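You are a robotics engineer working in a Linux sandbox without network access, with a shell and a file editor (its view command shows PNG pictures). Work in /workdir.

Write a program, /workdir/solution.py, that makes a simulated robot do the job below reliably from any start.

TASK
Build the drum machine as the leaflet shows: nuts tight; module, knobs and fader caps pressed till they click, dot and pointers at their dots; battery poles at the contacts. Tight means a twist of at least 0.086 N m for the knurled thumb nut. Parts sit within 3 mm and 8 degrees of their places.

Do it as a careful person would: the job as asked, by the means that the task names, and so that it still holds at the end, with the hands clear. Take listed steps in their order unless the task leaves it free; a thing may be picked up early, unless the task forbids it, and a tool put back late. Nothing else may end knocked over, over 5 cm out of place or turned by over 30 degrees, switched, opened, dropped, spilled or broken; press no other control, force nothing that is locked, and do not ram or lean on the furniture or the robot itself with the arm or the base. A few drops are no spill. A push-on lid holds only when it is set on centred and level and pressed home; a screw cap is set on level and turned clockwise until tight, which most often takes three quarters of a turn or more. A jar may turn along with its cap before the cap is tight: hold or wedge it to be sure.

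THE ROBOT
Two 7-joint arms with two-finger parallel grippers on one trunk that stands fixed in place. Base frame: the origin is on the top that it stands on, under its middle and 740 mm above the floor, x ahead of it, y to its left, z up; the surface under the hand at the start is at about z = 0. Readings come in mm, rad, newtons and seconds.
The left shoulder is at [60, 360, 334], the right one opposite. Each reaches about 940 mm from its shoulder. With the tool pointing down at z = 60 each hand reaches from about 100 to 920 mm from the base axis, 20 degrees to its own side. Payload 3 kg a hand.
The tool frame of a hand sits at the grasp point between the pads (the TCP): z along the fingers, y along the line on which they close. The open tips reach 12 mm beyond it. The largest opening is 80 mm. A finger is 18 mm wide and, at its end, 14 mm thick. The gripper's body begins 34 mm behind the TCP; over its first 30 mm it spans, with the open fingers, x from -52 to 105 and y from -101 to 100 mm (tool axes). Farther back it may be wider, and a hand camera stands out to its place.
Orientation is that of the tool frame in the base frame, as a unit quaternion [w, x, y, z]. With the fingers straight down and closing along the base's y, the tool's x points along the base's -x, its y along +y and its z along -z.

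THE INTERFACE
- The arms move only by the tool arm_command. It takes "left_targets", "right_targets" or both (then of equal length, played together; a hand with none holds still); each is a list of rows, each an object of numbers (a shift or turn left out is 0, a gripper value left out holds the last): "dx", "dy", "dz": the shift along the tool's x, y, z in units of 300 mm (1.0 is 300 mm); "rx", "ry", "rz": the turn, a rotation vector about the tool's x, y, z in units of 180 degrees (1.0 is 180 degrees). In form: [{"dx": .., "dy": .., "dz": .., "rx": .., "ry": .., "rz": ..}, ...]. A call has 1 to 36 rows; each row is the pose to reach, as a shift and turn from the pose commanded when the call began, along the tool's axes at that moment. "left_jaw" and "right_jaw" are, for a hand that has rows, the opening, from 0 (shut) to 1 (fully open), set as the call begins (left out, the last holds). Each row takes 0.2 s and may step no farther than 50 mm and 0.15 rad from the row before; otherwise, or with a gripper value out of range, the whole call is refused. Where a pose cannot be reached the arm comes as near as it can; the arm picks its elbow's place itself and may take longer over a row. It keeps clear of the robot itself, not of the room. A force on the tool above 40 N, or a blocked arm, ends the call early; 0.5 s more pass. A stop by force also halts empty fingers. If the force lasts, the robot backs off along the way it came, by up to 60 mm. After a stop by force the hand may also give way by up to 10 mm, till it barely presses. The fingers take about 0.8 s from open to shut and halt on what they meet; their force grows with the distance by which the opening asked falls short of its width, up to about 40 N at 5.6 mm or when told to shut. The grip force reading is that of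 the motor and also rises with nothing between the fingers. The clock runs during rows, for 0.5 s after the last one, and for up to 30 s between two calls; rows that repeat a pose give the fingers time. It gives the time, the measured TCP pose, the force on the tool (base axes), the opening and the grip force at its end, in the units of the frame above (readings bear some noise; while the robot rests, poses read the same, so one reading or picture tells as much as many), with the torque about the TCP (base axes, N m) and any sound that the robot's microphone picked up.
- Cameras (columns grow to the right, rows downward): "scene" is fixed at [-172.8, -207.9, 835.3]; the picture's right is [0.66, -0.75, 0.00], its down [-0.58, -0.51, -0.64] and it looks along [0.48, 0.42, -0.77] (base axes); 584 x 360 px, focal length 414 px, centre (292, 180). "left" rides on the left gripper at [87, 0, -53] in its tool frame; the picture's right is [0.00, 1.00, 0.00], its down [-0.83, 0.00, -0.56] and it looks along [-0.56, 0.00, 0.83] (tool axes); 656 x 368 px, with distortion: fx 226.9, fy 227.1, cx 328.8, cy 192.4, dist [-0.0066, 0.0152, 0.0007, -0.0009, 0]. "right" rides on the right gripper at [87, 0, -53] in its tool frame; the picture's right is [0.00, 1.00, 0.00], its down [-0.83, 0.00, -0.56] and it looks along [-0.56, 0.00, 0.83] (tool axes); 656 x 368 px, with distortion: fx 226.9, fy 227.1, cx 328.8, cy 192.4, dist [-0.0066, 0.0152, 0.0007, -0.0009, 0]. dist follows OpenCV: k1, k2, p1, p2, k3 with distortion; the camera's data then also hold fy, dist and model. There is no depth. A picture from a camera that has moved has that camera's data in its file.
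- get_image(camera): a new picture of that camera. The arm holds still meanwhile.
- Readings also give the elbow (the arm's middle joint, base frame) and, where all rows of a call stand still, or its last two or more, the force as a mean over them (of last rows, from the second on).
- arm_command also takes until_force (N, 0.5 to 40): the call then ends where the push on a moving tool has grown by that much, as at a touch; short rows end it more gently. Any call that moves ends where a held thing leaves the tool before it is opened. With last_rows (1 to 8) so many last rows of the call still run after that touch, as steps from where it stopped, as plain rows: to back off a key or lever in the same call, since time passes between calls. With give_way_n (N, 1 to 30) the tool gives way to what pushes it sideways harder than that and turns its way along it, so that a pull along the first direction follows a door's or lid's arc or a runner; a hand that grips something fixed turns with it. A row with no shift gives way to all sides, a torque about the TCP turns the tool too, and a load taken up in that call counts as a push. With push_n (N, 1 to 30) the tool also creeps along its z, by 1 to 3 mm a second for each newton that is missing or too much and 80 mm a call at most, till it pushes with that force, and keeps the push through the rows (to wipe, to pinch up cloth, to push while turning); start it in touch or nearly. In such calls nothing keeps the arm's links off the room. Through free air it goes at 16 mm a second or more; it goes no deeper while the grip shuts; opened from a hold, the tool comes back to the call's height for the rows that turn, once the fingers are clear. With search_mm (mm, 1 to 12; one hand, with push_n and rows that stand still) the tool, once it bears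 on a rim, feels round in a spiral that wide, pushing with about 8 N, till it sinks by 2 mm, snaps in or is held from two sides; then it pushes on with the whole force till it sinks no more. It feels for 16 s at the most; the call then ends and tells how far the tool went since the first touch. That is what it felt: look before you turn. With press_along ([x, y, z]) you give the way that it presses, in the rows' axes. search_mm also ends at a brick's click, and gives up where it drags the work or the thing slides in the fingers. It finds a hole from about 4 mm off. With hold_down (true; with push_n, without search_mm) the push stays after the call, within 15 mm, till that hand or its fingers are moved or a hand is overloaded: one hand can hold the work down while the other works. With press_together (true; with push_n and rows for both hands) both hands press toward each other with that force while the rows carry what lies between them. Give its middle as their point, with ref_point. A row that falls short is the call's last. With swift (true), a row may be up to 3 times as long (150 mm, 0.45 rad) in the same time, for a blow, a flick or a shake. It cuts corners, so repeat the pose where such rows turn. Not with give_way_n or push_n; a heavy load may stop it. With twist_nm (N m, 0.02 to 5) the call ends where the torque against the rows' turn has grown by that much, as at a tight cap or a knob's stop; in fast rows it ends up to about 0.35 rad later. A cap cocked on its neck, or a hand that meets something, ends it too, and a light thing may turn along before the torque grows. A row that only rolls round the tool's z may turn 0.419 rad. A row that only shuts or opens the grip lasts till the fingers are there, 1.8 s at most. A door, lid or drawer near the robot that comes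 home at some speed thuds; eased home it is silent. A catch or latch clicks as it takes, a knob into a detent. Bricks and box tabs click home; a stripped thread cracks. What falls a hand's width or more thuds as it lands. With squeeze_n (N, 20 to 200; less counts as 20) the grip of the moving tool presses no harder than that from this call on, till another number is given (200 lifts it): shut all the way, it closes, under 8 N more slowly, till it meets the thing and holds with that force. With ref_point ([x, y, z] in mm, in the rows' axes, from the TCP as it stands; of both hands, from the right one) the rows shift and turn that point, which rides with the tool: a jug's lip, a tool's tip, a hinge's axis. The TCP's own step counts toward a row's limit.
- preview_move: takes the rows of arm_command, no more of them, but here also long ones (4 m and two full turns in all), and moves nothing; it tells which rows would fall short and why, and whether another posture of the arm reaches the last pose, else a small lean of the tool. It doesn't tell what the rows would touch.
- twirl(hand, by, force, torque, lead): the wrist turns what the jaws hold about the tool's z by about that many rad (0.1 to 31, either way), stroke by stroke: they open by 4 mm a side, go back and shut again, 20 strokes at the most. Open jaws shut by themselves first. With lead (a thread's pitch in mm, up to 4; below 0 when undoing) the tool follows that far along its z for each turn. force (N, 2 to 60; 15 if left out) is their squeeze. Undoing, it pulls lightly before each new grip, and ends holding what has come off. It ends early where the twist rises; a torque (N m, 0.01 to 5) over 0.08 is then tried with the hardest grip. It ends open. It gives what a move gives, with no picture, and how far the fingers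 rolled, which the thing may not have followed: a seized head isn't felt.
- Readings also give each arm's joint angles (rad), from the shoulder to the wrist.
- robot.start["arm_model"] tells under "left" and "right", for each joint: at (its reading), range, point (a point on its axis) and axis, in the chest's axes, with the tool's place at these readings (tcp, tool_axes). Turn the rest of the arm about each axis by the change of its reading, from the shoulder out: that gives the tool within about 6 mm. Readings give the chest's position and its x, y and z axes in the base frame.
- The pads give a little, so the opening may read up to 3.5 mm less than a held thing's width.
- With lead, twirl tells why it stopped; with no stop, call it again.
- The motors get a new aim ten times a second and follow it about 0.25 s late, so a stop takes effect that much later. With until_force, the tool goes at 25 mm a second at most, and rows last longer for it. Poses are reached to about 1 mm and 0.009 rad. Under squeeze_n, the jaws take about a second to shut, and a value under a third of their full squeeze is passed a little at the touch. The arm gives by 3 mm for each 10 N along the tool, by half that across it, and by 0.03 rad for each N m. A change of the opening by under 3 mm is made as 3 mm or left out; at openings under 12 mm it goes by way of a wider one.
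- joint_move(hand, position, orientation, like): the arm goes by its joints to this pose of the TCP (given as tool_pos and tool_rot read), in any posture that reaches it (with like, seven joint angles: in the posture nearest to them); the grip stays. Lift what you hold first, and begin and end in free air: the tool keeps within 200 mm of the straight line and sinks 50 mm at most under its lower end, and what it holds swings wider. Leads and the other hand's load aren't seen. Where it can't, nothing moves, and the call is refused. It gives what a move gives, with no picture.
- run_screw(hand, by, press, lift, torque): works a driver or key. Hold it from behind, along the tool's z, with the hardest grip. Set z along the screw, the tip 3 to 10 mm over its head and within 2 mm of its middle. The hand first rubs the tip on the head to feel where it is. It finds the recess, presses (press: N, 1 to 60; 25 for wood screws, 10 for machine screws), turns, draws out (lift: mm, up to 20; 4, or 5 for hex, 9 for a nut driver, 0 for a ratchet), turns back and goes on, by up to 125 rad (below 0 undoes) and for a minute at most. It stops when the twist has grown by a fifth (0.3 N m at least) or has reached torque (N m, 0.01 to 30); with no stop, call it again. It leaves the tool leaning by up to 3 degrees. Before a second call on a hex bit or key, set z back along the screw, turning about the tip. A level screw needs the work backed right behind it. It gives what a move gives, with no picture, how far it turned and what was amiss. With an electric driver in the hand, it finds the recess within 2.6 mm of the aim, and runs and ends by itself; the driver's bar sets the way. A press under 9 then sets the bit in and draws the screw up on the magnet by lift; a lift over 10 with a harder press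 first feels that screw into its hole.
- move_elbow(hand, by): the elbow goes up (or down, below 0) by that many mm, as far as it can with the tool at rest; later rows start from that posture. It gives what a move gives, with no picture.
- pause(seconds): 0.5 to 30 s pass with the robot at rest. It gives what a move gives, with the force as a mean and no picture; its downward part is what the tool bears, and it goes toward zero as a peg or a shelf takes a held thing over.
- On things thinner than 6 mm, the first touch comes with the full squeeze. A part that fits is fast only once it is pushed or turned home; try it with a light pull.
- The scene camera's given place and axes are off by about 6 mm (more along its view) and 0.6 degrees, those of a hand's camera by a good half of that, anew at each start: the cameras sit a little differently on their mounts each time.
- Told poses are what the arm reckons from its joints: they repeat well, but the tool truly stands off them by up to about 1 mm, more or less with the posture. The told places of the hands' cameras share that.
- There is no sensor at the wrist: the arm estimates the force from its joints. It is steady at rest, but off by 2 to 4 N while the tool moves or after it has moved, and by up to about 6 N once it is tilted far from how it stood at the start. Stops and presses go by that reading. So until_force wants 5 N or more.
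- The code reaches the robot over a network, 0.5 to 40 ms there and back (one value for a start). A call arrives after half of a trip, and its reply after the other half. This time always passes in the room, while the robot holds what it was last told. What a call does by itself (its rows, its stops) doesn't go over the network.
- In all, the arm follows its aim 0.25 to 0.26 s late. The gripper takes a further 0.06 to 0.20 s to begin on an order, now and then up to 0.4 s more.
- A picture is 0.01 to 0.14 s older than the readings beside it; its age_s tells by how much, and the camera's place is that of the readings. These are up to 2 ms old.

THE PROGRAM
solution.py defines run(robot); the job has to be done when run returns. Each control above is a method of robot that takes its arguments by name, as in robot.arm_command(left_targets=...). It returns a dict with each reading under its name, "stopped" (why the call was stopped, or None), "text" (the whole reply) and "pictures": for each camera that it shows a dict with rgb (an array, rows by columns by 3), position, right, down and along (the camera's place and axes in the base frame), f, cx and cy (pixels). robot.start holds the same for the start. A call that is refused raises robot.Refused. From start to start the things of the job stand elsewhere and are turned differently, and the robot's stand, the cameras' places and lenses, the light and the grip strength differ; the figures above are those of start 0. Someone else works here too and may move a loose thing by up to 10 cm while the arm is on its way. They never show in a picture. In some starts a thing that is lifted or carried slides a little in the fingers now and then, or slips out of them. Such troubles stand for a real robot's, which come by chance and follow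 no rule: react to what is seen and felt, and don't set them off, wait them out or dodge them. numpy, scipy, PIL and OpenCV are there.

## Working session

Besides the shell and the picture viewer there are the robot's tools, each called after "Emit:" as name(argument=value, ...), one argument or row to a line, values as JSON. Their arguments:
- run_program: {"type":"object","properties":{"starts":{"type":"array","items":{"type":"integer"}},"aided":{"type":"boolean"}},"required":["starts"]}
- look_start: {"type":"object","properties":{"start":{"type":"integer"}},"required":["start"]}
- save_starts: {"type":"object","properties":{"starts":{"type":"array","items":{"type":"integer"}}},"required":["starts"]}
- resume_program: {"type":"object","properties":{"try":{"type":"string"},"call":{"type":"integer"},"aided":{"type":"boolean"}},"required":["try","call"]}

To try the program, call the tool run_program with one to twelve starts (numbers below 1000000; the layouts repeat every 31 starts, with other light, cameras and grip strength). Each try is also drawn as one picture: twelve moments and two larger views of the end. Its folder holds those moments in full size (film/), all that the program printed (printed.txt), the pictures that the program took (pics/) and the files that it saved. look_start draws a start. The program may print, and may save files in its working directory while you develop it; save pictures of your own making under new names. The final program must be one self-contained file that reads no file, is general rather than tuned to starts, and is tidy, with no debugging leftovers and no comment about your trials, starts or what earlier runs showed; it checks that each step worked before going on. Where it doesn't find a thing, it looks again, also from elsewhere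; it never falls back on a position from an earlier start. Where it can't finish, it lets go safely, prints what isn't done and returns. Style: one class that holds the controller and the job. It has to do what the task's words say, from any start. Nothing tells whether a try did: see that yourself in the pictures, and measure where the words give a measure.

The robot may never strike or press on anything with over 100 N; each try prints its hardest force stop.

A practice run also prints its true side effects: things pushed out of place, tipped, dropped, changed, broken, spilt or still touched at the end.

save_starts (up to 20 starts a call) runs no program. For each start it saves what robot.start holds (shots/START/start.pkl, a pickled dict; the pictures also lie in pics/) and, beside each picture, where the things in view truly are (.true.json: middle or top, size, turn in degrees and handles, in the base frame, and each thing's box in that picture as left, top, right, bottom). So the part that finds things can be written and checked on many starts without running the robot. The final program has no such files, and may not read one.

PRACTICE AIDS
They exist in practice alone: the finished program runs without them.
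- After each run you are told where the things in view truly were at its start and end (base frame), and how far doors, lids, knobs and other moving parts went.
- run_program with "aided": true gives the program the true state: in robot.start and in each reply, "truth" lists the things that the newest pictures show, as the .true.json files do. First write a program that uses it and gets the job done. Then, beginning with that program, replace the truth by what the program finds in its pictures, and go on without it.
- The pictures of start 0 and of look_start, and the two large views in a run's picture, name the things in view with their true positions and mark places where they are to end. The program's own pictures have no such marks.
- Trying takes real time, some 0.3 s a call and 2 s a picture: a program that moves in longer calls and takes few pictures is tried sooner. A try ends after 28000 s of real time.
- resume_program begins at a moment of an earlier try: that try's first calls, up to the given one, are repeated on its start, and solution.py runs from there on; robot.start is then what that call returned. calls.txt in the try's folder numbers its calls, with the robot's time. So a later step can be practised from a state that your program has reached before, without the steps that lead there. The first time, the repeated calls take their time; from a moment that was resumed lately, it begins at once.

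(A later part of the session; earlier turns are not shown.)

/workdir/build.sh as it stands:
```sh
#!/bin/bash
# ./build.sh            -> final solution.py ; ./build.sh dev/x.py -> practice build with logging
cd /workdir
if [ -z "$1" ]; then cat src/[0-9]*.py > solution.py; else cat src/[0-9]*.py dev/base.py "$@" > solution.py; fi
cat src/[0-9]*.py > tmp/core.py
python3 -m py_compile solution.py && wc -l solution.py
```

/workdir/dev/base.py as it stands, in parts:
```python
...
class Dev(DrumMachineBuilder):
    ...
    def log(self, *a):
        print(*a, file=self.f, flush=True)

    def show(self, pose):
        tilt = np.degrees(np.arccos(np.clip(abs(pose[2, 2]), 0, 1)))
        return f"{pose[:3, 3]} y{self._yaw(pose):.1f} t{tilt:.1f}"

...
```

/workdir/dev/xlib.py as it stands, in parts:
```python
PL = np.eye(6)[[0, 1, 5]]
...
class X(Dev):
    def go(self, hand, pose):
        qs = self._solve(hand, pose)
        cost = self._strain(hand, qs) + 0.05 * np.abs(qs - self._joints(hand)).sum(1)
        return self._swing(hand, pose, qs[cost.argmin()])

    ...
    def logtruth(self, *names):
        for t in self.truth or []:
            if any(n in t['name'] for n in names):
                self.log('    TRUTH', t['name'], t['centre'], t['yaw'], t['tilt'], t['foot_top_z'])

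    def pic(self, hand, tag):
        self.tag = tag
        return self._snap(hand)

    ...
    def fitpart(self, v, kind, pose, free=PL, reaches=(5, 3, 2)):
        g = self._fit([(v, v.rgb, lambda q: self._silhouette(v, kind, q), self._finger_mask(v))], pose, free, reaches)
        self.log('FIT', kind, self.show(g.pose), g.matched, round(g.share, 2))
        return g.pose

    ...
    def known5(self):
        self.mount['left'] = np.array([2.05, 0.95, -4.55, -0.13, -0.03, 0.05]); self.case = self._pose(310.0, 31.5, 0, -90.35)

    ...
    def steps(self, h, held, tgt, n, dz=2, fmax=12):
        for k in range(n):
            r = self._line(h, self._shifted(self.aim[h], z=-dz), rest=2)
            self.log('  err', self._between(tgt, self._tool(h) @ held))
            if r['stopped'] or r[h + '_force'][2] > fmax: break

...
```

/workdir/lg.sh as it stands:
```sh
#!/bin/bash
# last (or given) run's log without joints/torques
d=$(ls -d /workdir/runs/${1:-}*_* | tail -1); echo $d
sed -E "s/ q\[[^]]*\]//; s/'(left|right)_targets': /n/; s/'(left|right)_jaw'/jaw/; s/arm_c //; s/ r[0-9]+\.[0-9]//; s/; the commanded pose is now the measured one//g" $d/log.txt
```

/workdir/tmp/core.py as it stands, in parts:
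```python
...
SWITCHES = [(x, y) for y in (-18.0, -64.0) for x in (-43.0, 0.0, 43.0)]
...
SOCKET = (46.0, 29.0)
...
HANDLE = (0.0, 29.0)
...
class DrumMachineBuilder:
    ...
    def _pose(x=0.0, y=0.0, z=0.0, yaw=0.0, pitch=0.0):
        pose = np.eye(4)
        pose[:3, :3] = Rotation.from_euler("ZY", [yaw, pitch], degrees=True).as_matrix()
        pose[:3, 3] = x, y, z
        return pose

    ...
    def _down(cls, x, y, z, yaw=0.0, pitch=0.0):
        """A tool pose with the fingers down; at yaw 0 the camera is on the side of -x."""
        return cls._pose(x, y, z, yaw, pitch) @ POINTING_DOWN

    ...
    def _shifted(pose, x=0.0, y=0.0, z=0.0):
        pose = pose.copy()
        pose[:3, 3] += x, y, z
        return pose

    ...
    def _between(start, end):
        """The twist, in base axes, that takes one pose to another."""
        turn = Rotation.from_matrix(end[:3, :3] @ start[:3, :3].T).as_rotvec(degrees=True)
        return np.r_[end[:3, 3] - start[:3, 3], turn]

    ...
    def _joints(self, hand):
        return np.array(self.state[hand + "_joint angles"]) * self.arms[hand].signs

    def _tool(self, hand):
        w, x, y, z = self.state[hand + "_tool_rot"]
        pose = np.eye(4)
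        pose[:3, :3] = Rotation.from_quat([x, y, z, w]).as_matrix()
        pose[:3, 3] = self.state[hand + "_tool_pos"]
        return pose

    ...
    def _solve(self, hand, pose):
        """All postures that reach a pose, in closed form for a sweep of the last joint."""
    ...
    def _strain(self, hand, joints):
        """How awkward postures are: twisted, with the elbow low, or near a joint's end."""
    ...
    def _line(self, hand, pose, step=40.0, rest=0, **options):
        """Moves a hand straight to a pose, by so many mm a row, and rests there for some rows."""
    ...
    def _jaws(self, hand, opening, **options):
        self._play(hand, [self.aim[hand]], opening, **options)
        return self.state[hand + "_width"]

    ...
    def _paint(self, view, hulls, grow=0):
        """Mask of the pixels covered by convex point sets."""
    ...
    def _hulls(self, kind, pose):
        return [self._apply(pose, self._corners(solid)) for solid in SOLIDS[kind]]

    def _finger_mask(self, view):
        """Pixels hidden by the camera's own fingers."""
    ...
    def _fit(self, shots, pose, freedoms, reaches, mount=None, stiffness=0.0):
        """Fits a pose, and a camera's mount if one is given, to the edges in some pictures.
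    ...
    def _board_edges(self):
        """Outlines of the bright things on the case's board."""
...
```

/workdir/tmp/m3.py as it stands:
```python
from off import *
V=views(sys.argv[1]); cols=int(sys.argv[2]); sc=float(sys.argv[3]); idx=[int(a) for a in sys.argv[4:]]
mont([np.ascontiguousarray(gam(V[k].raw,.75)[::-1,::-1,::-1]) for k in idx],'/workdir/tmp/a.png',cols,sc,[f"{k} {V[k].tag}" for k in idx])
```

```bash
cd /workdir; ./lg.sh | sed -E 's/ T\[[^]]*\]//' | grep -v "pic " | cut -c1-420
```

```text
/workdir/runs/014_start5
  #1 l {n1} -> [246.6  74.7 178.7] y-90.0 t0.1 F[-0.1, -0.6, 0.4] w60.0 g0.0 t170  
  #2 joint l {} -> [ 343.8 -243.4  119.6] y-91.8 t0.1 F[0.1, 0.6, 1.6] w60.0 g0.0 t172  
  #3 l {n2, jaw: 50.0} -> [ 344.  -243.5   54.9] y-92.3 t0.1 F[0.8, 0.7, 0.3] w49.9 g0.0 t173  
FIT pad [ 344.18 -242.37    0.  ] y-91.6 t0.0 65 0.96
  #5 l {n1} -> [ 344.5 -242.7   23.7] y-91.7 t0.1 F[0.0, 0.5, 2.0] w49.9 g0.3 t174  
  #7 l {n1, jaw: 0.0} -> [ 344.3 -242.4   23.4] y-91.7 t0.1 F[0.1, 0.6, 1.9] w27.6 g31.8 t175  
  #9 l {n2} -> [ 344.7 -241.6  103.1] y-91.7 t0.3 F[0.4, 0.5, 0.0] w27.6 g32.6 t176  
  #11 joint l {} -> [245.8 -11.4 111.6] y-90.6 t0.1 F[-1.1, 0.3, 1.2] w27.6 g32.2 t178  
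  #12 l {n2} -> [245.9 -11.1  66.5] y-90.6 t0.1 F[-1.1, -0.2, 1.9] w27.6 g32.4 t179  
  #14 l {n1} -> [246.  -11.   55.9] y-90.6 t0.1 F[-0.4, -0.5, 1.6] w27.6 g31.8 t180  
  err [ 0.23  0.14  4.5  -0.    0.16 -0.21]
  #15 l {n1, jaw: 30.8} -> [245.9 -10.9  55.9] y-90.2 t0.1 F[-0.2, -0.5, 2.2] w30.6 g0.0 t181  
  #16 l {n1} -> [245.7 -11.   71.2] y-90.2 t0.1 F[0.2, 0.6, -0.4] w30.6 g0.2 t182  
  #17 l {n1, jaw: 60.0} -> [245.6 -11.2  91.5] y-90.2 t0.1 F[-0.3, 0.1, 0.6] w59.8 g0.1 t183  
FIT pad [245.82 -11.43  28.  ] y-90.5 t0.0 54 0.87
  final [ 0.08 -0.32  0.    0.    0.   -0.16]
  #19 l {n2} -> [246.  -10.6 141.5] y-90.2 t0.1 F[0.0, -0.1, 0.7] w59.8 g0.0 t184  
  #20 joint l {} -> [ 279.5 -179.6  119.5] y-90.3 t0.3 F[0.9, -0.4, 0.9] w59.8 g0.1 t186  
PREVIEW 153 -231 -45 120 {'stopped': None, 'text': 'left hand would fall short: row 1 (row 1: the arm would meet the other arm; short by 44.0 mm and 0.262 rad; no clear posture reaches the last pose from here; it does with the tool turned by [-0.192, 0.192, 0.0] rad about the base axes)', 'left hand would fall short': 'row 1 (row 1: the arm would meet the other arm; short by 44.0 mm and 0.262 rad; no clear posture re
PREVIEW 170 -210 -45 120 {'stopped': None, 'text': 'left hand would fall short: row 1 (row 1: the arm would meet the other arm; short by 12.0 mm and 0.087 rad; no clear posture reaches the last pose from here; it does with the tool turned by [-0.192, 0.192, 0.0] rad about the base axes)', 'left hand would fall short': 'row 1 (row 1: the arm would meet the other arm; short by 12.0 mm and 0.087 rad; no clear posture re
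PREVIEW 153 -231 -45 22 {'stopped': None, 'text': "left hand would fall short: row 1 (row 1: the arm would meet the robot's body; short by 61.0 mm and 0.279 rad; no clear posture reaches the last pose from here)", 'left hand would fall short': "row 1 (row 1: the arm would meet the robot's body; short by 61.0 mm and 0.279 rad; no clear posture reaches the last pose from here)", 'pictures': {}}
PREVIEW 170 -210 -45 22 {'stopped': None, 'text': "left hand would fall short: row 1 (row 1: the arm would meet the robot's body; short by 31.0 mm and 0.175 rad; no clear posture reaches the last pose from here; it does with the tool turned by [-0.367, 0.367, 0.0] rad about the base axes)", 'left hand would fall short': "row 1 (row 1: the arm would meet the robot's body; short by 31.0 mm and 0.175 rad; no clear postu
PREVIEW 153 -231 -135 120 {'stopped': None, 'text': 'left hand would fall short: row 1 (row 1: the arm would meet the other arm; short by 43.0 mm and 0.262 rad; no clear posture reaches the last pose from here; it does with the tool turned by [-0.262, 0.0, 0.0] rad about the base axes)', 'left hand would fall short': 'row 1 (row 1: the arm would meet the other arm; short by 43.0 mm and 0.262 rad; no clear posture rea
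PREVIEW 170 -210 -135 120 {'stopped': None, 'text': 'left hand would fall short: row 1 (row 1: the arm would meet the other arm; short by 12.0 mm and 0.087 rad; no clear posture reaches the last pose from here; it does with the tool turned by [-0.192, -0.192, 0.0] rad about the base axes)', 'left hand would fall short': 'row 1 (row 1: the arm would meet the other arm; short by 12.0 mm and 0.087 rad; no clear posture 
PREVIEW 153 -231 -135 22 {'stopped': None, 'text': 'every row is in reach', 'every row is in reach': '', 'pictures': {}}
PREVIEW 170 -210 -135 22 {'stopped': None, 'text': 'every row is in reach', 'every row is in reach': '', 'pictures': {}}
PREVIEW 153 -231 -225 120 {'stopped': None, 'text': 'left hand would fall short: row 1 (row 1: the arm would meet the other arm; short by 42.0 mm and 0.733 rad; no clear posture reaches the last pose from here; it does with the tool turned by [-0.262, 0.0, 0.0] rad about the base axes)', 'left hand would fall short': 'row 1 (row 1: the arm would meet the other arm; short by 42.0 mm and 0.733 rad; no clear posture rea
PREVIEW 170 -210 -225 120 {'stopped': None, 'text': 'left hand would fall short: row 1 (row 1: the arm would meet the other arm; short by 12.0 mm and 0.244 rad; no clear posture reaches the last pose from here; it does with the tool turned by [-0.262, 0.0, 0.0] rad about the base axes)', 'left hand would fall short': 'row 1 (row 1: the arm would meet the other arm; short by 12.0 mm and 0.244 rad; no clear posture rea
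PREVIEW 153 -231 -225 22 {'stopped': None, 'text': "left hand would fall short: row 1 (row 1: the arm would meet the robot's body; short by 45.0 mm and 0.628 rad; no clear posture reaches the last pose from here)", 'left hand would fall short': "row 1 (row 1: the arm would meet the robot's body; short by 45.0 mm and 0.628 rad; no clear posture reaches the last pose from here)", 'pictures': {}}
PREVIEW 170 -210 -225 22 {'stopped': None, 'text': "left hand would fall short: row 1 (row 1: the arm would meet the robot's body; short by 28.0 mm and 0.436 rad; no clear posture reaches the last pose from here; it does with the tool turned by [-0.524, 0.0, 0.0] rad about the base axes)", 'left hand would fall short': "row 1 (row 1: the arm would meet the robot's body; short by 28.0 mm and 0.436 rad; no clear postur
   REFUSED joint_move {} joint_move was refused: it found no way there; nothing moved
  #21 joint l {} -> [270.1  32.2 110.1] y-0.3 t0.1 F[0.6, 0.0, 1.7] w59.8 g0.1 t189  
  #23 joint l {} -> [269.8  32.  109.6] y-90.4 t0.2 F[1.2, -0.3, 0.7] w59.8 g0.0 t192  
  #25 joint l {} -> [269.8  31.9 109.4] y179.4 t0.1 F[0.5, -0.9, 2.4] w59.8 g0.1 t194  
    TRUTH red drum pad [293.0, -12.0, 37.0] 0.0 0 [28.0, 46.0]
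    TRUTH blue drum pad [153.0, -231.0, 9.0] 45.0 0 [0.0, 18.0]
    TRUTH yellow drum pad [293.0, 31.0, 37.0] 90.0 0 [28.0, 46.0]
    TRUTH blue drum pad [293.0, 74.0, 37.0] 90.0 0 [28.0, 46.0]
    TRUTH yellow drum pad [246.0, -12.0, 37.0] 0.0 0 [28.0, 46.0]
    TRUTH red drum pad [247.0, 75.0, 37.0] 0.0 0 [28.0, 46.0]
real time 43 cpu 1 calls 26
```

```bash
cd /workdir
cat > dev/e5.py <<'EOF'


class E(X):
    def main(self):
        self.known5(); h = 'right'
        self.go('left', self._down(300, 700, 400, 54))
        self.go(h, self._down(400, -200, 250, 0))
        E = self._board_edges(); shots = []
        hide = [c for s in SWITCHES[:4] + SWITCHES[5:] for c in self._hulls('pad', self.case @ self._pose(*s, 28))] + self._hulls('module', self.case @ self._pose(*SOCKET, 17.3))
        for yaw, z in [(0, 130), (90, 100), (180, 130), (90, 170)]:
            self.go(h, self._down(330, 31, z, yaw))
            v = self.pic(h, 'calib'); shots.append((v, v.rgb[..., 0].copy(), lambda p: E, self._finger_mask(v) | self._paint(v, hide, 3)))
        f = self._fit(shots, self.case, PL, [8, 6, 4, 3, 2, 2], np.zeros(6))
        self.mount[h], self.case = f.mount, f.pose
        self.log('CAL', h, self.show(f.pose), f.mount.tolist(), f.share)
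        p = self._pose(275, 324.6, 0, -35.3); kind = 'plate'
        g = lambda z: self._down(*HANDLE, z, 180)
        self.go(h, p @ g(130))
        p = self.fitpart(self.pic(h, 'plate high'), kind, p)
        self._line(h, p @ g(60), opening=36)
        p = self.fitpart(self.pic(h, 'plate hover'), kind, p)
        self._line(h, p @ g(17.5))
        p = self.fitpart(self.pic(h, 'plate before'), kind, p)
        self._jaws(h, 0)
        p = self.fitpart(self.pic(h, 'plate gripped'), kind, p)
        held = np.linalg.inv(self._tool(h)) @ p
        self._line(h, self._shifted(self.aim[h], z=70), step=20)
        q = self.fitpart(self.pic(h, 'plate lifted'), kind, self._tool(h) @ held, np.eye(6)); self.log('  slid', self._between(self._tool(h) @ held, q))
        tgt = self.case @ self._pose(0, 0, 36)
        r = self._line(h, self._shifted(tgt @ np.linalg.inv(held), z=34), step=30)
        if r['stopped']:
            self.pic(h, 'lost'); self.pic('scene', 'lost'); return
        self._line(h, self._shifted(tgt @ np.linalg.inv(held), z=19))
        q = self.fitpart(self.pic(h, 'plate over'), kind, self._tool(h) @ held, np.eye(6)); self.log('  slid', self._between(self._tool(h) @ held, q))
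        self.log('  err', self._between(tgt, self._tool(h) @ held))
        self.steps(h, held, tgt, 12, fmax=9)
        self.pic(h, 'plate down'); self.logtruth('plate', 'case')
        self._jaws(h, 26)
        self._line(h, self._shifted(self.aim[h], z=60))
        self._jaws(h, 80)
        self.pic(h, 'plate left'); self.logtruth('plate', 'case')


JOB = E
EOF
./build.sh dev/xlib.py dev/e5.py; tail -2 runs/014_start5/calls.txt
```

```text
636 solution.py
222 194.5 s joint_move
223 194.6 s get_image
```

Emit:
resume_program(
  try="014_start5",
  call=223,
  aided=true,
)

```text
start 5: the program ran to its end; ended at 212 s after 11 calls; force stops 0; side effects: none; picture: runs/015_start5/film.png
truly, at the start (base frame, mm): drum machine case middle [310.0, 31.0, 26.0], turned -90.0 degrees; square battery middle [477.0, 198.0, 9.0], turned 57.0 degrees; red drum pad middle [259.0, -200.0, 9.0], turned -8.0 degrees; blue drum pad middle [153.0, -231.0, 9.0], turned 45.0 degrees; yellow drum pad middle [148.0, -18.0, 9.0], turned 89.0 degrees; blue drum pad middle [235.0, -140.0, 9.0], turned 112.0 degrees; yellow drum pad middle [344.0, -243.0, 9.0], turned -2.0 degrees; red drum pad middle [527.0, -225.0, 9.0], turned 11.0 degrees; face plate middle [275.0, 324.0, 9.0], turned -35.0 degrees; sound module middle [539.0, 363.0, 8.0], turned -86.0 degrees; knurled thumb nut middle [315.0, -161.0, 6.0], turned 88.0 degrees; knurled thumb nut middle [536.0, -362.0, 6.0], turned 61.0 degrees; knurled thumb nut middle [281.0, -261.0, 6.0], turned 92.0 degrees; knurled thumb nut middle [375.0, -163.0, 6.0], turned 127.0 degrees; black pointer knob middle [481.0, 4.0, 9.0], turned 19.0 degrees; teal pointer knob middle [451.0, -274.0, 9.0], turned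 102.0 degrees
truly, at the end (base frame, mm): drum machine case middle [311.0, 31.0, 26.0], turned -90.0 degrees; square battery middle [340.0, 63.0, 27.0], turned -90.0 degrees; red drum pad middle [293.0, -12.0, 37.0], turned 0.0 degrees; blue drum pad middle [153.0, -231.0, 9.0], turned 45.0 degrees; yellow drum pad middle [293.0, 31.0, 37.0], turned 90.0 degrees; blue drum pad middle [293.0, 74.0, 37.0], turned 90.0 degrees; yellow drum pad middle [246.0, -12.0, 37.0], turned 0.0 degrees; red drum pad middle [247.0, 75.0, 37.0], turned 0.0 degrees; face plate middle [275.0, 324.0, 9.0], turned -35.0 degrees; sound module middle [339.0, -15.0, 25.0], turned -90.0 degrees; knurled thumb nut middle [315.0, -161.0, 6.0], turned 88.0 degrees; knurled thumb nut middle [281.0, -261.0, 6.0], turned 92.0 degrees; knurled thumb nut middle [375.0, -163.0, 6.0], turned 127.0 degrees; black pointer knob middle [481.0, 4.0, 9.0], turned 19.0 degrees; black pointer knob middle [461.0, -60.0, 9.0], turned -101.0 degrees; drum machine leaflet middle [630.0, 34.0, 133.0], turned -90.0 degrees
nd, pose, qs[cost.argmin()])
           ~~~~~~~~~~~^^^^^^^^^^^^^^^^^^^^^^^^^^^^^^^
  File "solution.py", line 251, in _swing
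    reply = self._call("joint_move", hand=hand, position=pose[:3, 3].tolist(), orientation=[w, x, y, z],
                       like=(joints * self.arms[hand].signs).tolist())
  File "solution.py", line 463, in _call
    r = super()._call(control, **arguments)
  File "solution.py", line 217, in _call
    raise self.Trouble(f"{control} was refused: {refusal}") from refusal
<run_path>.DrumMachineBuilder.Trouble: joint_move was refused: it found no way there; nothing moved
```

```bash
cd /workdir; ./lg.sh | grep -v "pic " | cut -c1-260
```

```text
/workdir/runs/015_start5
  #1 joint l {} -> [299.4 700.2 400.3] y54.3 t0.3 F[0.7, -1.4, 0.5] T[0.06, -0.15, 0.12] w59.8 g0.0 t198  
  #2 joint r {} -> [ 400.  -199.9  249.7] y0.1 t0.3 F[2.4, -2.3, -0.3] T[0.11, 0.21, -0.07] w80.0 g0.1 t201  
  #3 joint r {} -> [329.8  31.3 129.8] y-0.0 t0.3 F[0.4, -2.1, -1.0] T[0.1, -0.07, 0.0] w80.0 g0.1 t203  
  #5 joint r {} -> [329.6  30.8 100.2] y89.8 t0.1 F[0.8, -1.0, -0.2] T[0.07, 0.05, -0.06] w80.0 g0.0 t206  
  #7 joint r {} -> [330.2  31.1 129.4] y-179.8 t0.2 F[1.9, -0.1, -1.2] T[-0.02, 0.13, -0.15] w80.0 g0.1 t209  
  #9 joint r {} -> [329.7  30.7 170.1] y90.1 t0.0 F[1.5, -0.4, -1.3] T[-0.07, 0.16, -0.3] w80.0 g0.0 t212  
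CAL right [310.41  30.39   0.  ] y-90.4 t0.0 [-1.3472494754865096, 0.7624802987014693, -2.928377782120329, 0.2704386275685849, 0.032709333979044755, 0.026090871849447018] 0.8553921568627451
   REFUSED joint_move {} joint_move was refused: it found no way there; nothing moved
Traceback (most recent call last):
  File "solution.py", line 215, in _call
    self.state = getattr(self.robot, control)(**arguments)
                 ~~~~~~~~~~~~~~~~~~~~~~~~~~~~^^^^^^^^^^^^^
Refused: it found no way there; nothing moved

The above exception was the direct cause of the following exception:

Traceback (most recent call last):
  File "solution.py", line 493, in run
    job.main()
    ~~~~~~~~^^
  File "solution.py", line 610, in main
    self.go(h, p @ g(130))
    ~~~~~~~^^^^^^^^^^^^^^^
  File "solution.py", line 512, in go
    return self._swing(hand, pose, qs[cost.argmin()])
           ~~~~~~~~~~~^^^^^^^^^^^^^^^^^^^^^^^^^^^^^^^
  File "solution.py", line 251, in _swing
    reply = self._call("joint_move", hand=hand, position=pose[:3, 3].tolist(), orientation=[w, x, y, z],
  File "solution.py", line 463, in _call
    r = super()._call(control, **arguments)
  File "solution.py", line 217, in _call
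    raise self.Trouble(f"{control} was refused: {refusal}") from refusal
<run_path>.DrumMachineBuilder.Trouble: joint_move was refused: it found no way there; nothing moved

real time 25 cpu 0 calls 10
```

```bash
cd /workdir; cat >> dev/xlib.py <<'EOF'

    def preview(self, h, pose):
        tw = self._between(self.aim[h], pose).reshape(2, 3) @ self.aim[h][:3, :3] / [[300.], [180.]]
        t = time.time()
        r = self.robot.preview_move(**{h + '_targets': [dict(zip(("dx", "dy", "dz", "rx", "ry", "rz"), tw.ravel().tolist()))]})
        self.log('PREVIEW', h, self.show(pose), r['text'][-230:].split('(row 1:')[-1], round(time.time() - t, 1))
EOF
cat > dev/e6.py <<'EOF'


class E(X):
    def main(self):
        h = 'right'
        for z in (130, 60, 17):
            for yaw in (145, -35):
                self.preview(h, self._down(291.6, 348, z, yaw))
        pose = self._down(291.6, 348, 130, 145)
        qs = self._solve(h, pose); cost = self._strain(h, qs) + 0.05 * np.abs(qs - self._joints(h)).sum(1)
        self.log(self._joints(h), qs[cost.argmin()], self._joints('left'))
        for x, y in [(400, 300), (340, 340), (310, 348), (291.6, 348)]:
            try:
                self.go(h, self._down(x, y, 130, 145))
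            except self.Trouble:
                pass
        self.pic('scene', 'near')


JOB = E
EOF
./build.sh dev/xlib.py dev/e6.py; tail -2 runs/015_start5/calls.txt
```

```text
618 solution.py
232 211.7 s joint_move
233 211.7 s get_image
```

Emit:
resume_program(
  try="015_start5",
  call=232,
  aided=true,
)

```text
start 5: the program ran to its end; ended at 214 s after 11 calls; force stops 0; side effects: none; picture: runs/016_start5/film.png
truly, at the start (base frame, mm): drum machine case middle [310.0, 31.0, 26.0], turned -90.0 degrees; square battery middle [477.0, 198.0, 9.0], turned 57.0 degrees; red drum pad middle [259.0, -200.0, 9.0], turned -8.0 degrees; blue drum pad middle [153.0, -231.0, 9.0], turned 45.0 degrees; yellow drum pad middle [148.0, -18.0, 9.0], turned 89.0 degrees; blue drum pad middle [235.0, -140.0, 9.0], turned 112.0 degrees; yellow drum pad middle [344.0, -243.0, 9.0], turned -2.0 degrees; red drum pad middle [527.0, -225.0, 9.0], turned 11.0 degrees; face plate middle [275.0, 324.0, 9.0], turned -35.0 degrees; sound module middle [539.0, 363.0, 8.0], turned -86.0 degrees; knurled thumb nut middle [315.0, -161.0, 6.0], turned 88.0 degrees; knurled thumb nut middle [536.0, -362.0, 6.0], turned 61.0 degrees; knurled thumb nut middle [281.0, -261.0, 6.0], turned 92.0 degrees; knurled thumb nut middle [375.0, -163.0, 6.0], turned 127.0 degrees; black pointer knob middle [481.0, 4.0, 9.0], turned 19.0 degrees; teal pointer knob middle [451.0, -274.0, 9.0], turned 102.0 degrees
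truly, at the end (base frame, mm): drum machine case middle [311.0, 31.0, 26.0], turned -90.0 degrees; square battery middle [340.0, 63.0, 27.0], turned -90.0 degrees; red drum pad middle [293.0, -12.0, 37.0], turned 0.0 degrees; blue drum pad middle [153.0, -231.0, 9.0], turned 45.0 degrees; yellow drum pad middle [293.0, 31.0, 37.0], turned 90.0 degrees; blue drum pad middle [293.0, 74.0, 37.0], turned 90.0 degrees; yellow drum pad middle [246.0, -12.0, 37.0], turned 0.0 degrees; red drum pad middle [247.0, 75.0, 37.0], turned 0.0 degrees; face plate middle [275.0, 324.0, 9.0], turned -35.0 degrees; sound module middle [339.0, -15.0, 25.0], turned -90.0 degrees; knurled thumb nut middle [315.0, -161.0, 6.0], turned 88.0 degrees; knurled thumb nut middle [536.0, -362.0, 6.0], turned 61.0 degrees; knurled thumb nut middle [375.0, -163.0, 6.0], turned 127.0 degrees; drum machine leaflet middle [630.0, 34.0, 133.0], turned -90.0 degrees; wooden shaker middle [270.0, 685.0, 13.0], turned 5.0 degrees; flat card box right lid wing middle [322.0, 779.0, 2.0], turned to 0.0 degrees (shut 90.0, open 0.0)
truly, parts that move: flat card box right lid wing turns from 90 (shut) to 0 (open) degrees: 0 at the start, 0 to 0 on the way, 0 at the end
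```

```bash
cd /workdir; cat runs/016*/log.txt | cut -c1-300
```

```text
PREVIEW right [291.6 348.  130. ] y145.0 t0.0  the arm would meet the other arm; short by 23.0 mm and 0.07 rad; no clear posture reaches the last pose from here; it does with the tool turned by [0.209, -0.157, 0.0] rad about the base axes) 0.5
PREVIEW right [291.6 348.  130. ] y-35.0 t0.0  the arm would meet the other arm; short by 36.0 mm and 0.244 rad; no clear posture reaches the last pose from here; it does with the tool turned by [0.297, 0.436, 0.0] rad about the base axes) 0.7
PREVIEW right [291.6 348.   60. ] y145.0 t0.0 every row is in reach 0.6
PREVIEW right [291.6 348.   60. ] y-35.0 t0.0  the arm would meet the other arm; short by 7.0 mm and 0.035 rad; no clear posture reaches the last pose from here; it does with the tool turned by [0.157, 0.209, 0.0] rad about the base axes) 0.6
PREVIEW right [291.6 348.   17. ] y145.0 t0.0 every row is in reach 0.2
PREVIEW right [291.6 348.   17. ] y-35.0 t0.0 every row is in reach 0.6
[ 0.96  0.06  0.01  2.48 -0.    0.61 -0.6 ] [ 1.24  0.85  0.02  1.31 -0.02  0.98 -1.27] [ 1.   -0.45 -0.04  2.35 -0.02  1.24  0.03]
  #1 joint r {} -> [400.1 300.6 130.5] y145.1 t0.1 F[0.5, -0.3, -1.8] T[-0.02, -0.02, -0.02] w80.0 g0.0 q[ 1.05  0.84  0.06  1.32 -0.05  0.98 -1.41] t214 r2.9  
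   REFUSED joint_move {} joint_move was refused: it found no way there; nothing moved
   REFUSED joint_move {} joint_move was refused: it found no way there; nothing moved
   REFUSED joint_move {} joint_move was refused: it found no way there; nothing moved
  #2 pic 0 scene near
real time 7 cpu 0 calls 2
```

```bash
cd /workdir
cat > dev/e7.py <<'EOF'


class E(X):
    def main(self):
        self.known5(); h = 'right'
        self.mount[h] = np.array([-1.35, .76, -2.93, .27, .03, .03]); self.case = self._pose(310.41, 30.39, 0, -90.4)
        p = self._pose(275, 324.6, 0, -35.3); kind = 'plate'
        g = lambda z: self._down(*HANDLE, z, 180)
        p = self.fitpart(self.pic(h, 'plate high'), kind, p)
        self._line(h, p @ g(55), opening=36)
        p = self.fitpart(self.pic(h, 'plate hover'), kind, p)
        self._line(h, p @ g(17.5))
        p = self.fitpart(self.pic(h, 'plate before'), kind, p)
        self._jaws(h, 0)
        p = self.fitpart(self.pic(h, 'plate gripped'), kind, p)
        held = np.linalg.inv(self._tool(h)) @ p
        self._line(h, self._shifted(self.aim[h], z=35), step=20)
        q = self.fitpart(self.pic(h, 'plate lifted'), kind, self._tool(h) @ held, np.eye(6)); self.log('  slid', self._between(self._tool(h) @ held, q))
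        tgt = self.case @ self._pose(0, 0, 36)
        r = self._line(h, self._shifted(self.aim[h], 40, 0, 35), step=20)
        if not r['stopped']:
            r = self._line(h, self._shifted(tgt @ np.linalg.inv(held), z=34), step=30)
        if r['stopped']:
            self.pic(h, 'lost'); self.pic('scene', 'lost'); return
        self._line(h, self._shifted(tgt @ np.linalg.inv(held), z=19))
        q = self.fitpart(self.pic(h, 'plate over'), kind, self._tool(h) @ held, np.eye(6)); self.log('  slid', self._between(self._tool(h) @ held, q))
        self.log('  err', self._between(tgt, self._tool(h) @ held))
        self.steps(h, held, tgt, 12, fmax=9)
        self.pic(h, 'plate down'); self.logtruth('plate', 'case')
        self._jaws(h, 26)
        self._line(h, self._shifted(self.aim[h], z=60))
        self._jaws(h, 80)
        self.pic(h, 'plate left'); self.logtruth('plate', 'case')


JOB = E
EOF
./build.sh dev/xlib.py dev/e7.py; tail -12 runs/016_start5/calls.txt
```

```text
634 solution.py
229 205.9 s get_image
230 208.7 s joint_move
231 208.8 s get_image
232 211.6 s joint_move
233 211.6 s preview_move
234 211.6 s preview_move
235 211.7 s preview_move
236 211.7 s preview_move
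237 211.7 s preview_move
238 211.8 s preview_move
239 214.3 s joint_move
240 214.5 s get_image
```

Emit:
resume_program(
  try="016_start5",
  call=239,
  aided=true,
)

```text
start 5: the program ran to its end; ended at 234 s after 23 calls; force stops 0; side effects: none; picture: runs/017_start5/film.png
truly, at the start (base frame, mm): drum machine case middle [310.0, 31.0, 26.0], turned -90.0 degrees; square battery middle [477.0, 198.0, 9.0], turned 57.0 degrees; red drum pad middle [259.0, -200.0, 9.0], turned -8.0 degrees; blue drum pad middle [153.0, -231.0, 9.0], turned 45.0 degrees; yellow drum pad middle [148.0, -18.0, 9.0], turned 89.0 degrees; blue drum pad middle [235.0, -140.0, 9.0], turned 112.0 degrees; yellow drum pad middle [344.0, -243.0, 9.0], turned -2.0 degrees; red drum pad middle [527.0, -225.0, 9.0], turned 11.0 degrees; face plate middle [275.0, 324.0, 9.0], turned -35.0 degrees; sound module middle [539.0, 363.0, 8.0], turned -86.0 degrees; knurled thumb nut middle [315.0, -161.0, 6.0], turned 88.0 degrees; knurled thumb nut middle [536.0, -362.0, 6.0], turned 61.0 degrees; knurled thumb nut middle [281.0, -261.0, 6.0], turned 92.0 degrees; knurled thumb nut middle [375.0, -163.0, 6.0], turned 127.0 degrees; black pointer knob middle [481.0, 4.0, 9.0], turned 19.0 degrees; teal pointer knob middle [451.0, -274.0, 9.0], turned 102.0 degrees
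truly, at the end (base frame, mm): drum machine case middle [311.0, 31.0, 26.0], turned -90.0 degrees; red drum pad middle [293.0, -12.0, 37.0], turned 0.0 degrees; blue drum pad middle [153.0, -231.0, 9.0], turned 45.0 degrees; yellow drum pad middle [293.0, 31.0, 37.0], turned 90.0 degrees; blue drum pad middle [293.0, 74.0, 37.0], turned 90.0 degrees; yellow drum pad middle [246.0, -12.0, 37.0], turned 0.0 degrees; red drum pad middle [247.0, 75.0, 37.0], turned 0.0 degrees; face plate middle [311.0, 29.0, 58.0], turned -91.0 degrees; knurled thumb nut middle [315.0, -161.0, 6.0], turned 88.0 degrees; knurled thumb nut middle [281.0, -261.0, 6.0], turned 92.0 degrees; black pointer knob middle [481.0, 4.0, 9.0], turned 19.0 degrees; black pointer knob middle [461.0, -60.0, 9.0], turned -101.0 degrees; drum machine leaflet middle [630.0, 34.0, 133.0], turned -90.0 degrees; wooden shaker middle [270.0, 685.0, 13.0], turned 5.0 degrees; flat card box right lid wing middle [322.0, 779.0, 2.0], turned to 0.0 degrees (shut 90.0, open 0.0); flat card box right back ear middle [231.0, 770.0, 2.0], turned to 0.0 degrees (shut 90.0, open 0.0)
truly, parts that move: flat card box right lid wing turns from 90 (shut) to 0 (open) degrees: 0 at the start, 0 to 0 on the way, 0 at the end; flat card box right back ear turns from 90 (shut) to 0 (open) degrees: 0 at the start, 0 to 0 on the way, 0 at the end; flat card box right side turns from 90 (shut) to 0 (open) degrees: 0 at the start, 0 to 0 on the way, 0 at the end; flat card box lid turns from 90 (shut) to 0 (open) degrees: 0 at the start, 0 to 0 on the way, 0 at the end; flat card box back wall turns from 90 (shut) to 0 (open) degrees: -0 at the start, -0 to -0 on the way, -0 at the end; flat card box lid flap turns from 90 (shut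) to 0 (open) degrees: 0 at the start, 0 to 0 on the way, 0 at the end
```

```bash
cd /workdir; ./lg.sh | grep -v "pic " | cut -c1-260
```

```text
/workdir/runs/017_start5
FIT plate [273.26 325.44   0.  ] y-35.5 t0.0 430 1.0
  #2 r {n4, jaw: 36.0} -> [290.5 348.6  55.3] y144.4 t0.1 F[2.1, -1.3, -0.4] T[0.12, 0.17, -0.1] w36.3 g0.1 t216  
FIT plate [273.44 324.72   0.  ] y-34.6 t0.0 168 0.59
  #4 r {n1} -> [289.5 348.6  17.2] y145.4 t0.0 F[2.0, -1.3, -0.2] T[0.06, 0.04, -0.11] w36.3 g0.1 t217  
FIT plate [273.34 324.15   0.  ] y-34.8 t0.0 194 0.8
  #6 r {n1, jaw: 0.0} -> [289.6 347.3  17.3] y145.3 t0.0 F[2.2, -0.6, -0.7] T[0.05, -0.07, -0.19] w17.7 g32.0 t218  
FIT plate [272.63 323.21   0.  ] y-34.5 t0.0 198 0.8
  #8 r {n2} -> [289.7 347.4  51.4] y145.4 t0.2 F[1.0, -0.2, -4.6] T[0.12, -0.08, -0.06] w17.9 g31.8 t219  
FIT plate [274.57 322.01  34.98] y-34.7 t1.1 243 1.0
  slid [ 1.76 -1.29  0.96 -0.03 -0.93 -0.38]
  #10 r {n3} -> [329.5 348.1  86.5] y145.3 t0.1 F[-0.7, -0.6, -4.2] T[0.03, -0.12, -0.12] w17.7 g32.0 t221  
  #11 r {n11} -> [339.6  28.9  86.5] y89.2 t0.2 F[1.3, 0.9, -4.3] T[-0.09, 0.1, 0.11] w17.7 g31.9 t223  
  #12 r {n1} -> [339.3  29.3  71.5] y89.2 t0.1 F[0.6, -0.1, -3.2] T[-0.05, 0.03, 0.08] w17.9 g32.5 t224  
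FIT plate [310.75  27.29  54.77] y-90.9 t2.2 246 1.0
  slid [ 0.94 -2.67  0.53 -2.04 -0.79 -0.28]
  err [-0.6  -0.44 18.24 -0.08  0.08 -0.23]
  #14 r {n3} -> [339.5  29.6  70.6] y89.2 t0.1 F[0.7, 0.1, -1.6] T[0.1, -0.04, 0.04] w17.7 g32.8 t225  
  err [-0.35 -0.09 17.26  0.08 -0.08 -0.23]
  #15 r {n3} -> [339.7  29.8  70.1] y89.2 t0.6 F[-0.1, -1.8, 2.3] T[0.31, -0.18, 0.02] w17.7 g31.8 t226  
  err [-0.07  0.23 16.64  0.48 -0.33 -0.23]
  #16 r {n3} -> [339.8  29.3  68.9] y89.0 t0.7 F[1.7, -0.1, 2.1] T[0.3, -0.15, 0.01] w17.7 g32.1 t228  
  err [ 0.05 -0.16 15.4   0.57 -0.41 -0.39]
  #17 r {n3} -> [339.8  29.8  68.2] y89.0 t0.8 F[0.8, -0.5, 7.8] T[0.1, -0.27, 0.05] w17.9 g32.0 t229  
  err [ 0.15  0.29 14.53  0.4  -0.73 -0.39]
  #18 r {n3} -> [339.7  29.8  67.8] y89.1 t0.9 F[-0.5, -1.4, 10.5] T[0.15, -0.32, -0.01] w17.9 g32.0 t230  
  err [ 0.08  0.23 14.09  0.32 -0.81 -0.31]
    TRUTH drum machine case [311.0, 31.0, 26.0] -90.0 0 [0.0, 52.0]
    TRUTH face plate [311.0, 29.0, 58.0] -91.0 2 [46.0, 71.0]
  #20 r {n1, jaw: 26.0} -> [339.8  29.6  68. ] y89.0 t0.9 F[-0.3, -0.6, -1.1] T[0.03, -0.02, 0.0] w26.0 g0.0 t232  
  #21 r {n2} -> [338.9  28.5 121.8] y89.1 t0.3 F[1.5, -1.2, -0.2] T[0.05, 0.16, -0.22] w26.0 g0.1 t233  
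  #22 r {n1, jaw: 80.0} -> [339.1  29.4 121.6] y89.4 t0.1 F[1.8, -0.4, -0.4] T[0.01, 0.16, -0.15] w80.0 g0.0 t234  
    TRUTH drum machine case [311.0, 31.0, 26.0] -90.0 0 [0.0, 52.0]
    TRUTH face plate [311.0, 29.0, 58.0] -91.0 2 [45.0, 71.0]
real time 27 cpu 1 calls 23
```

```bash
cd /workdir; python3 tmp/m3.py 17 3 1 0 1 2 3 4 5 6 7
```

```text
(no output)
```

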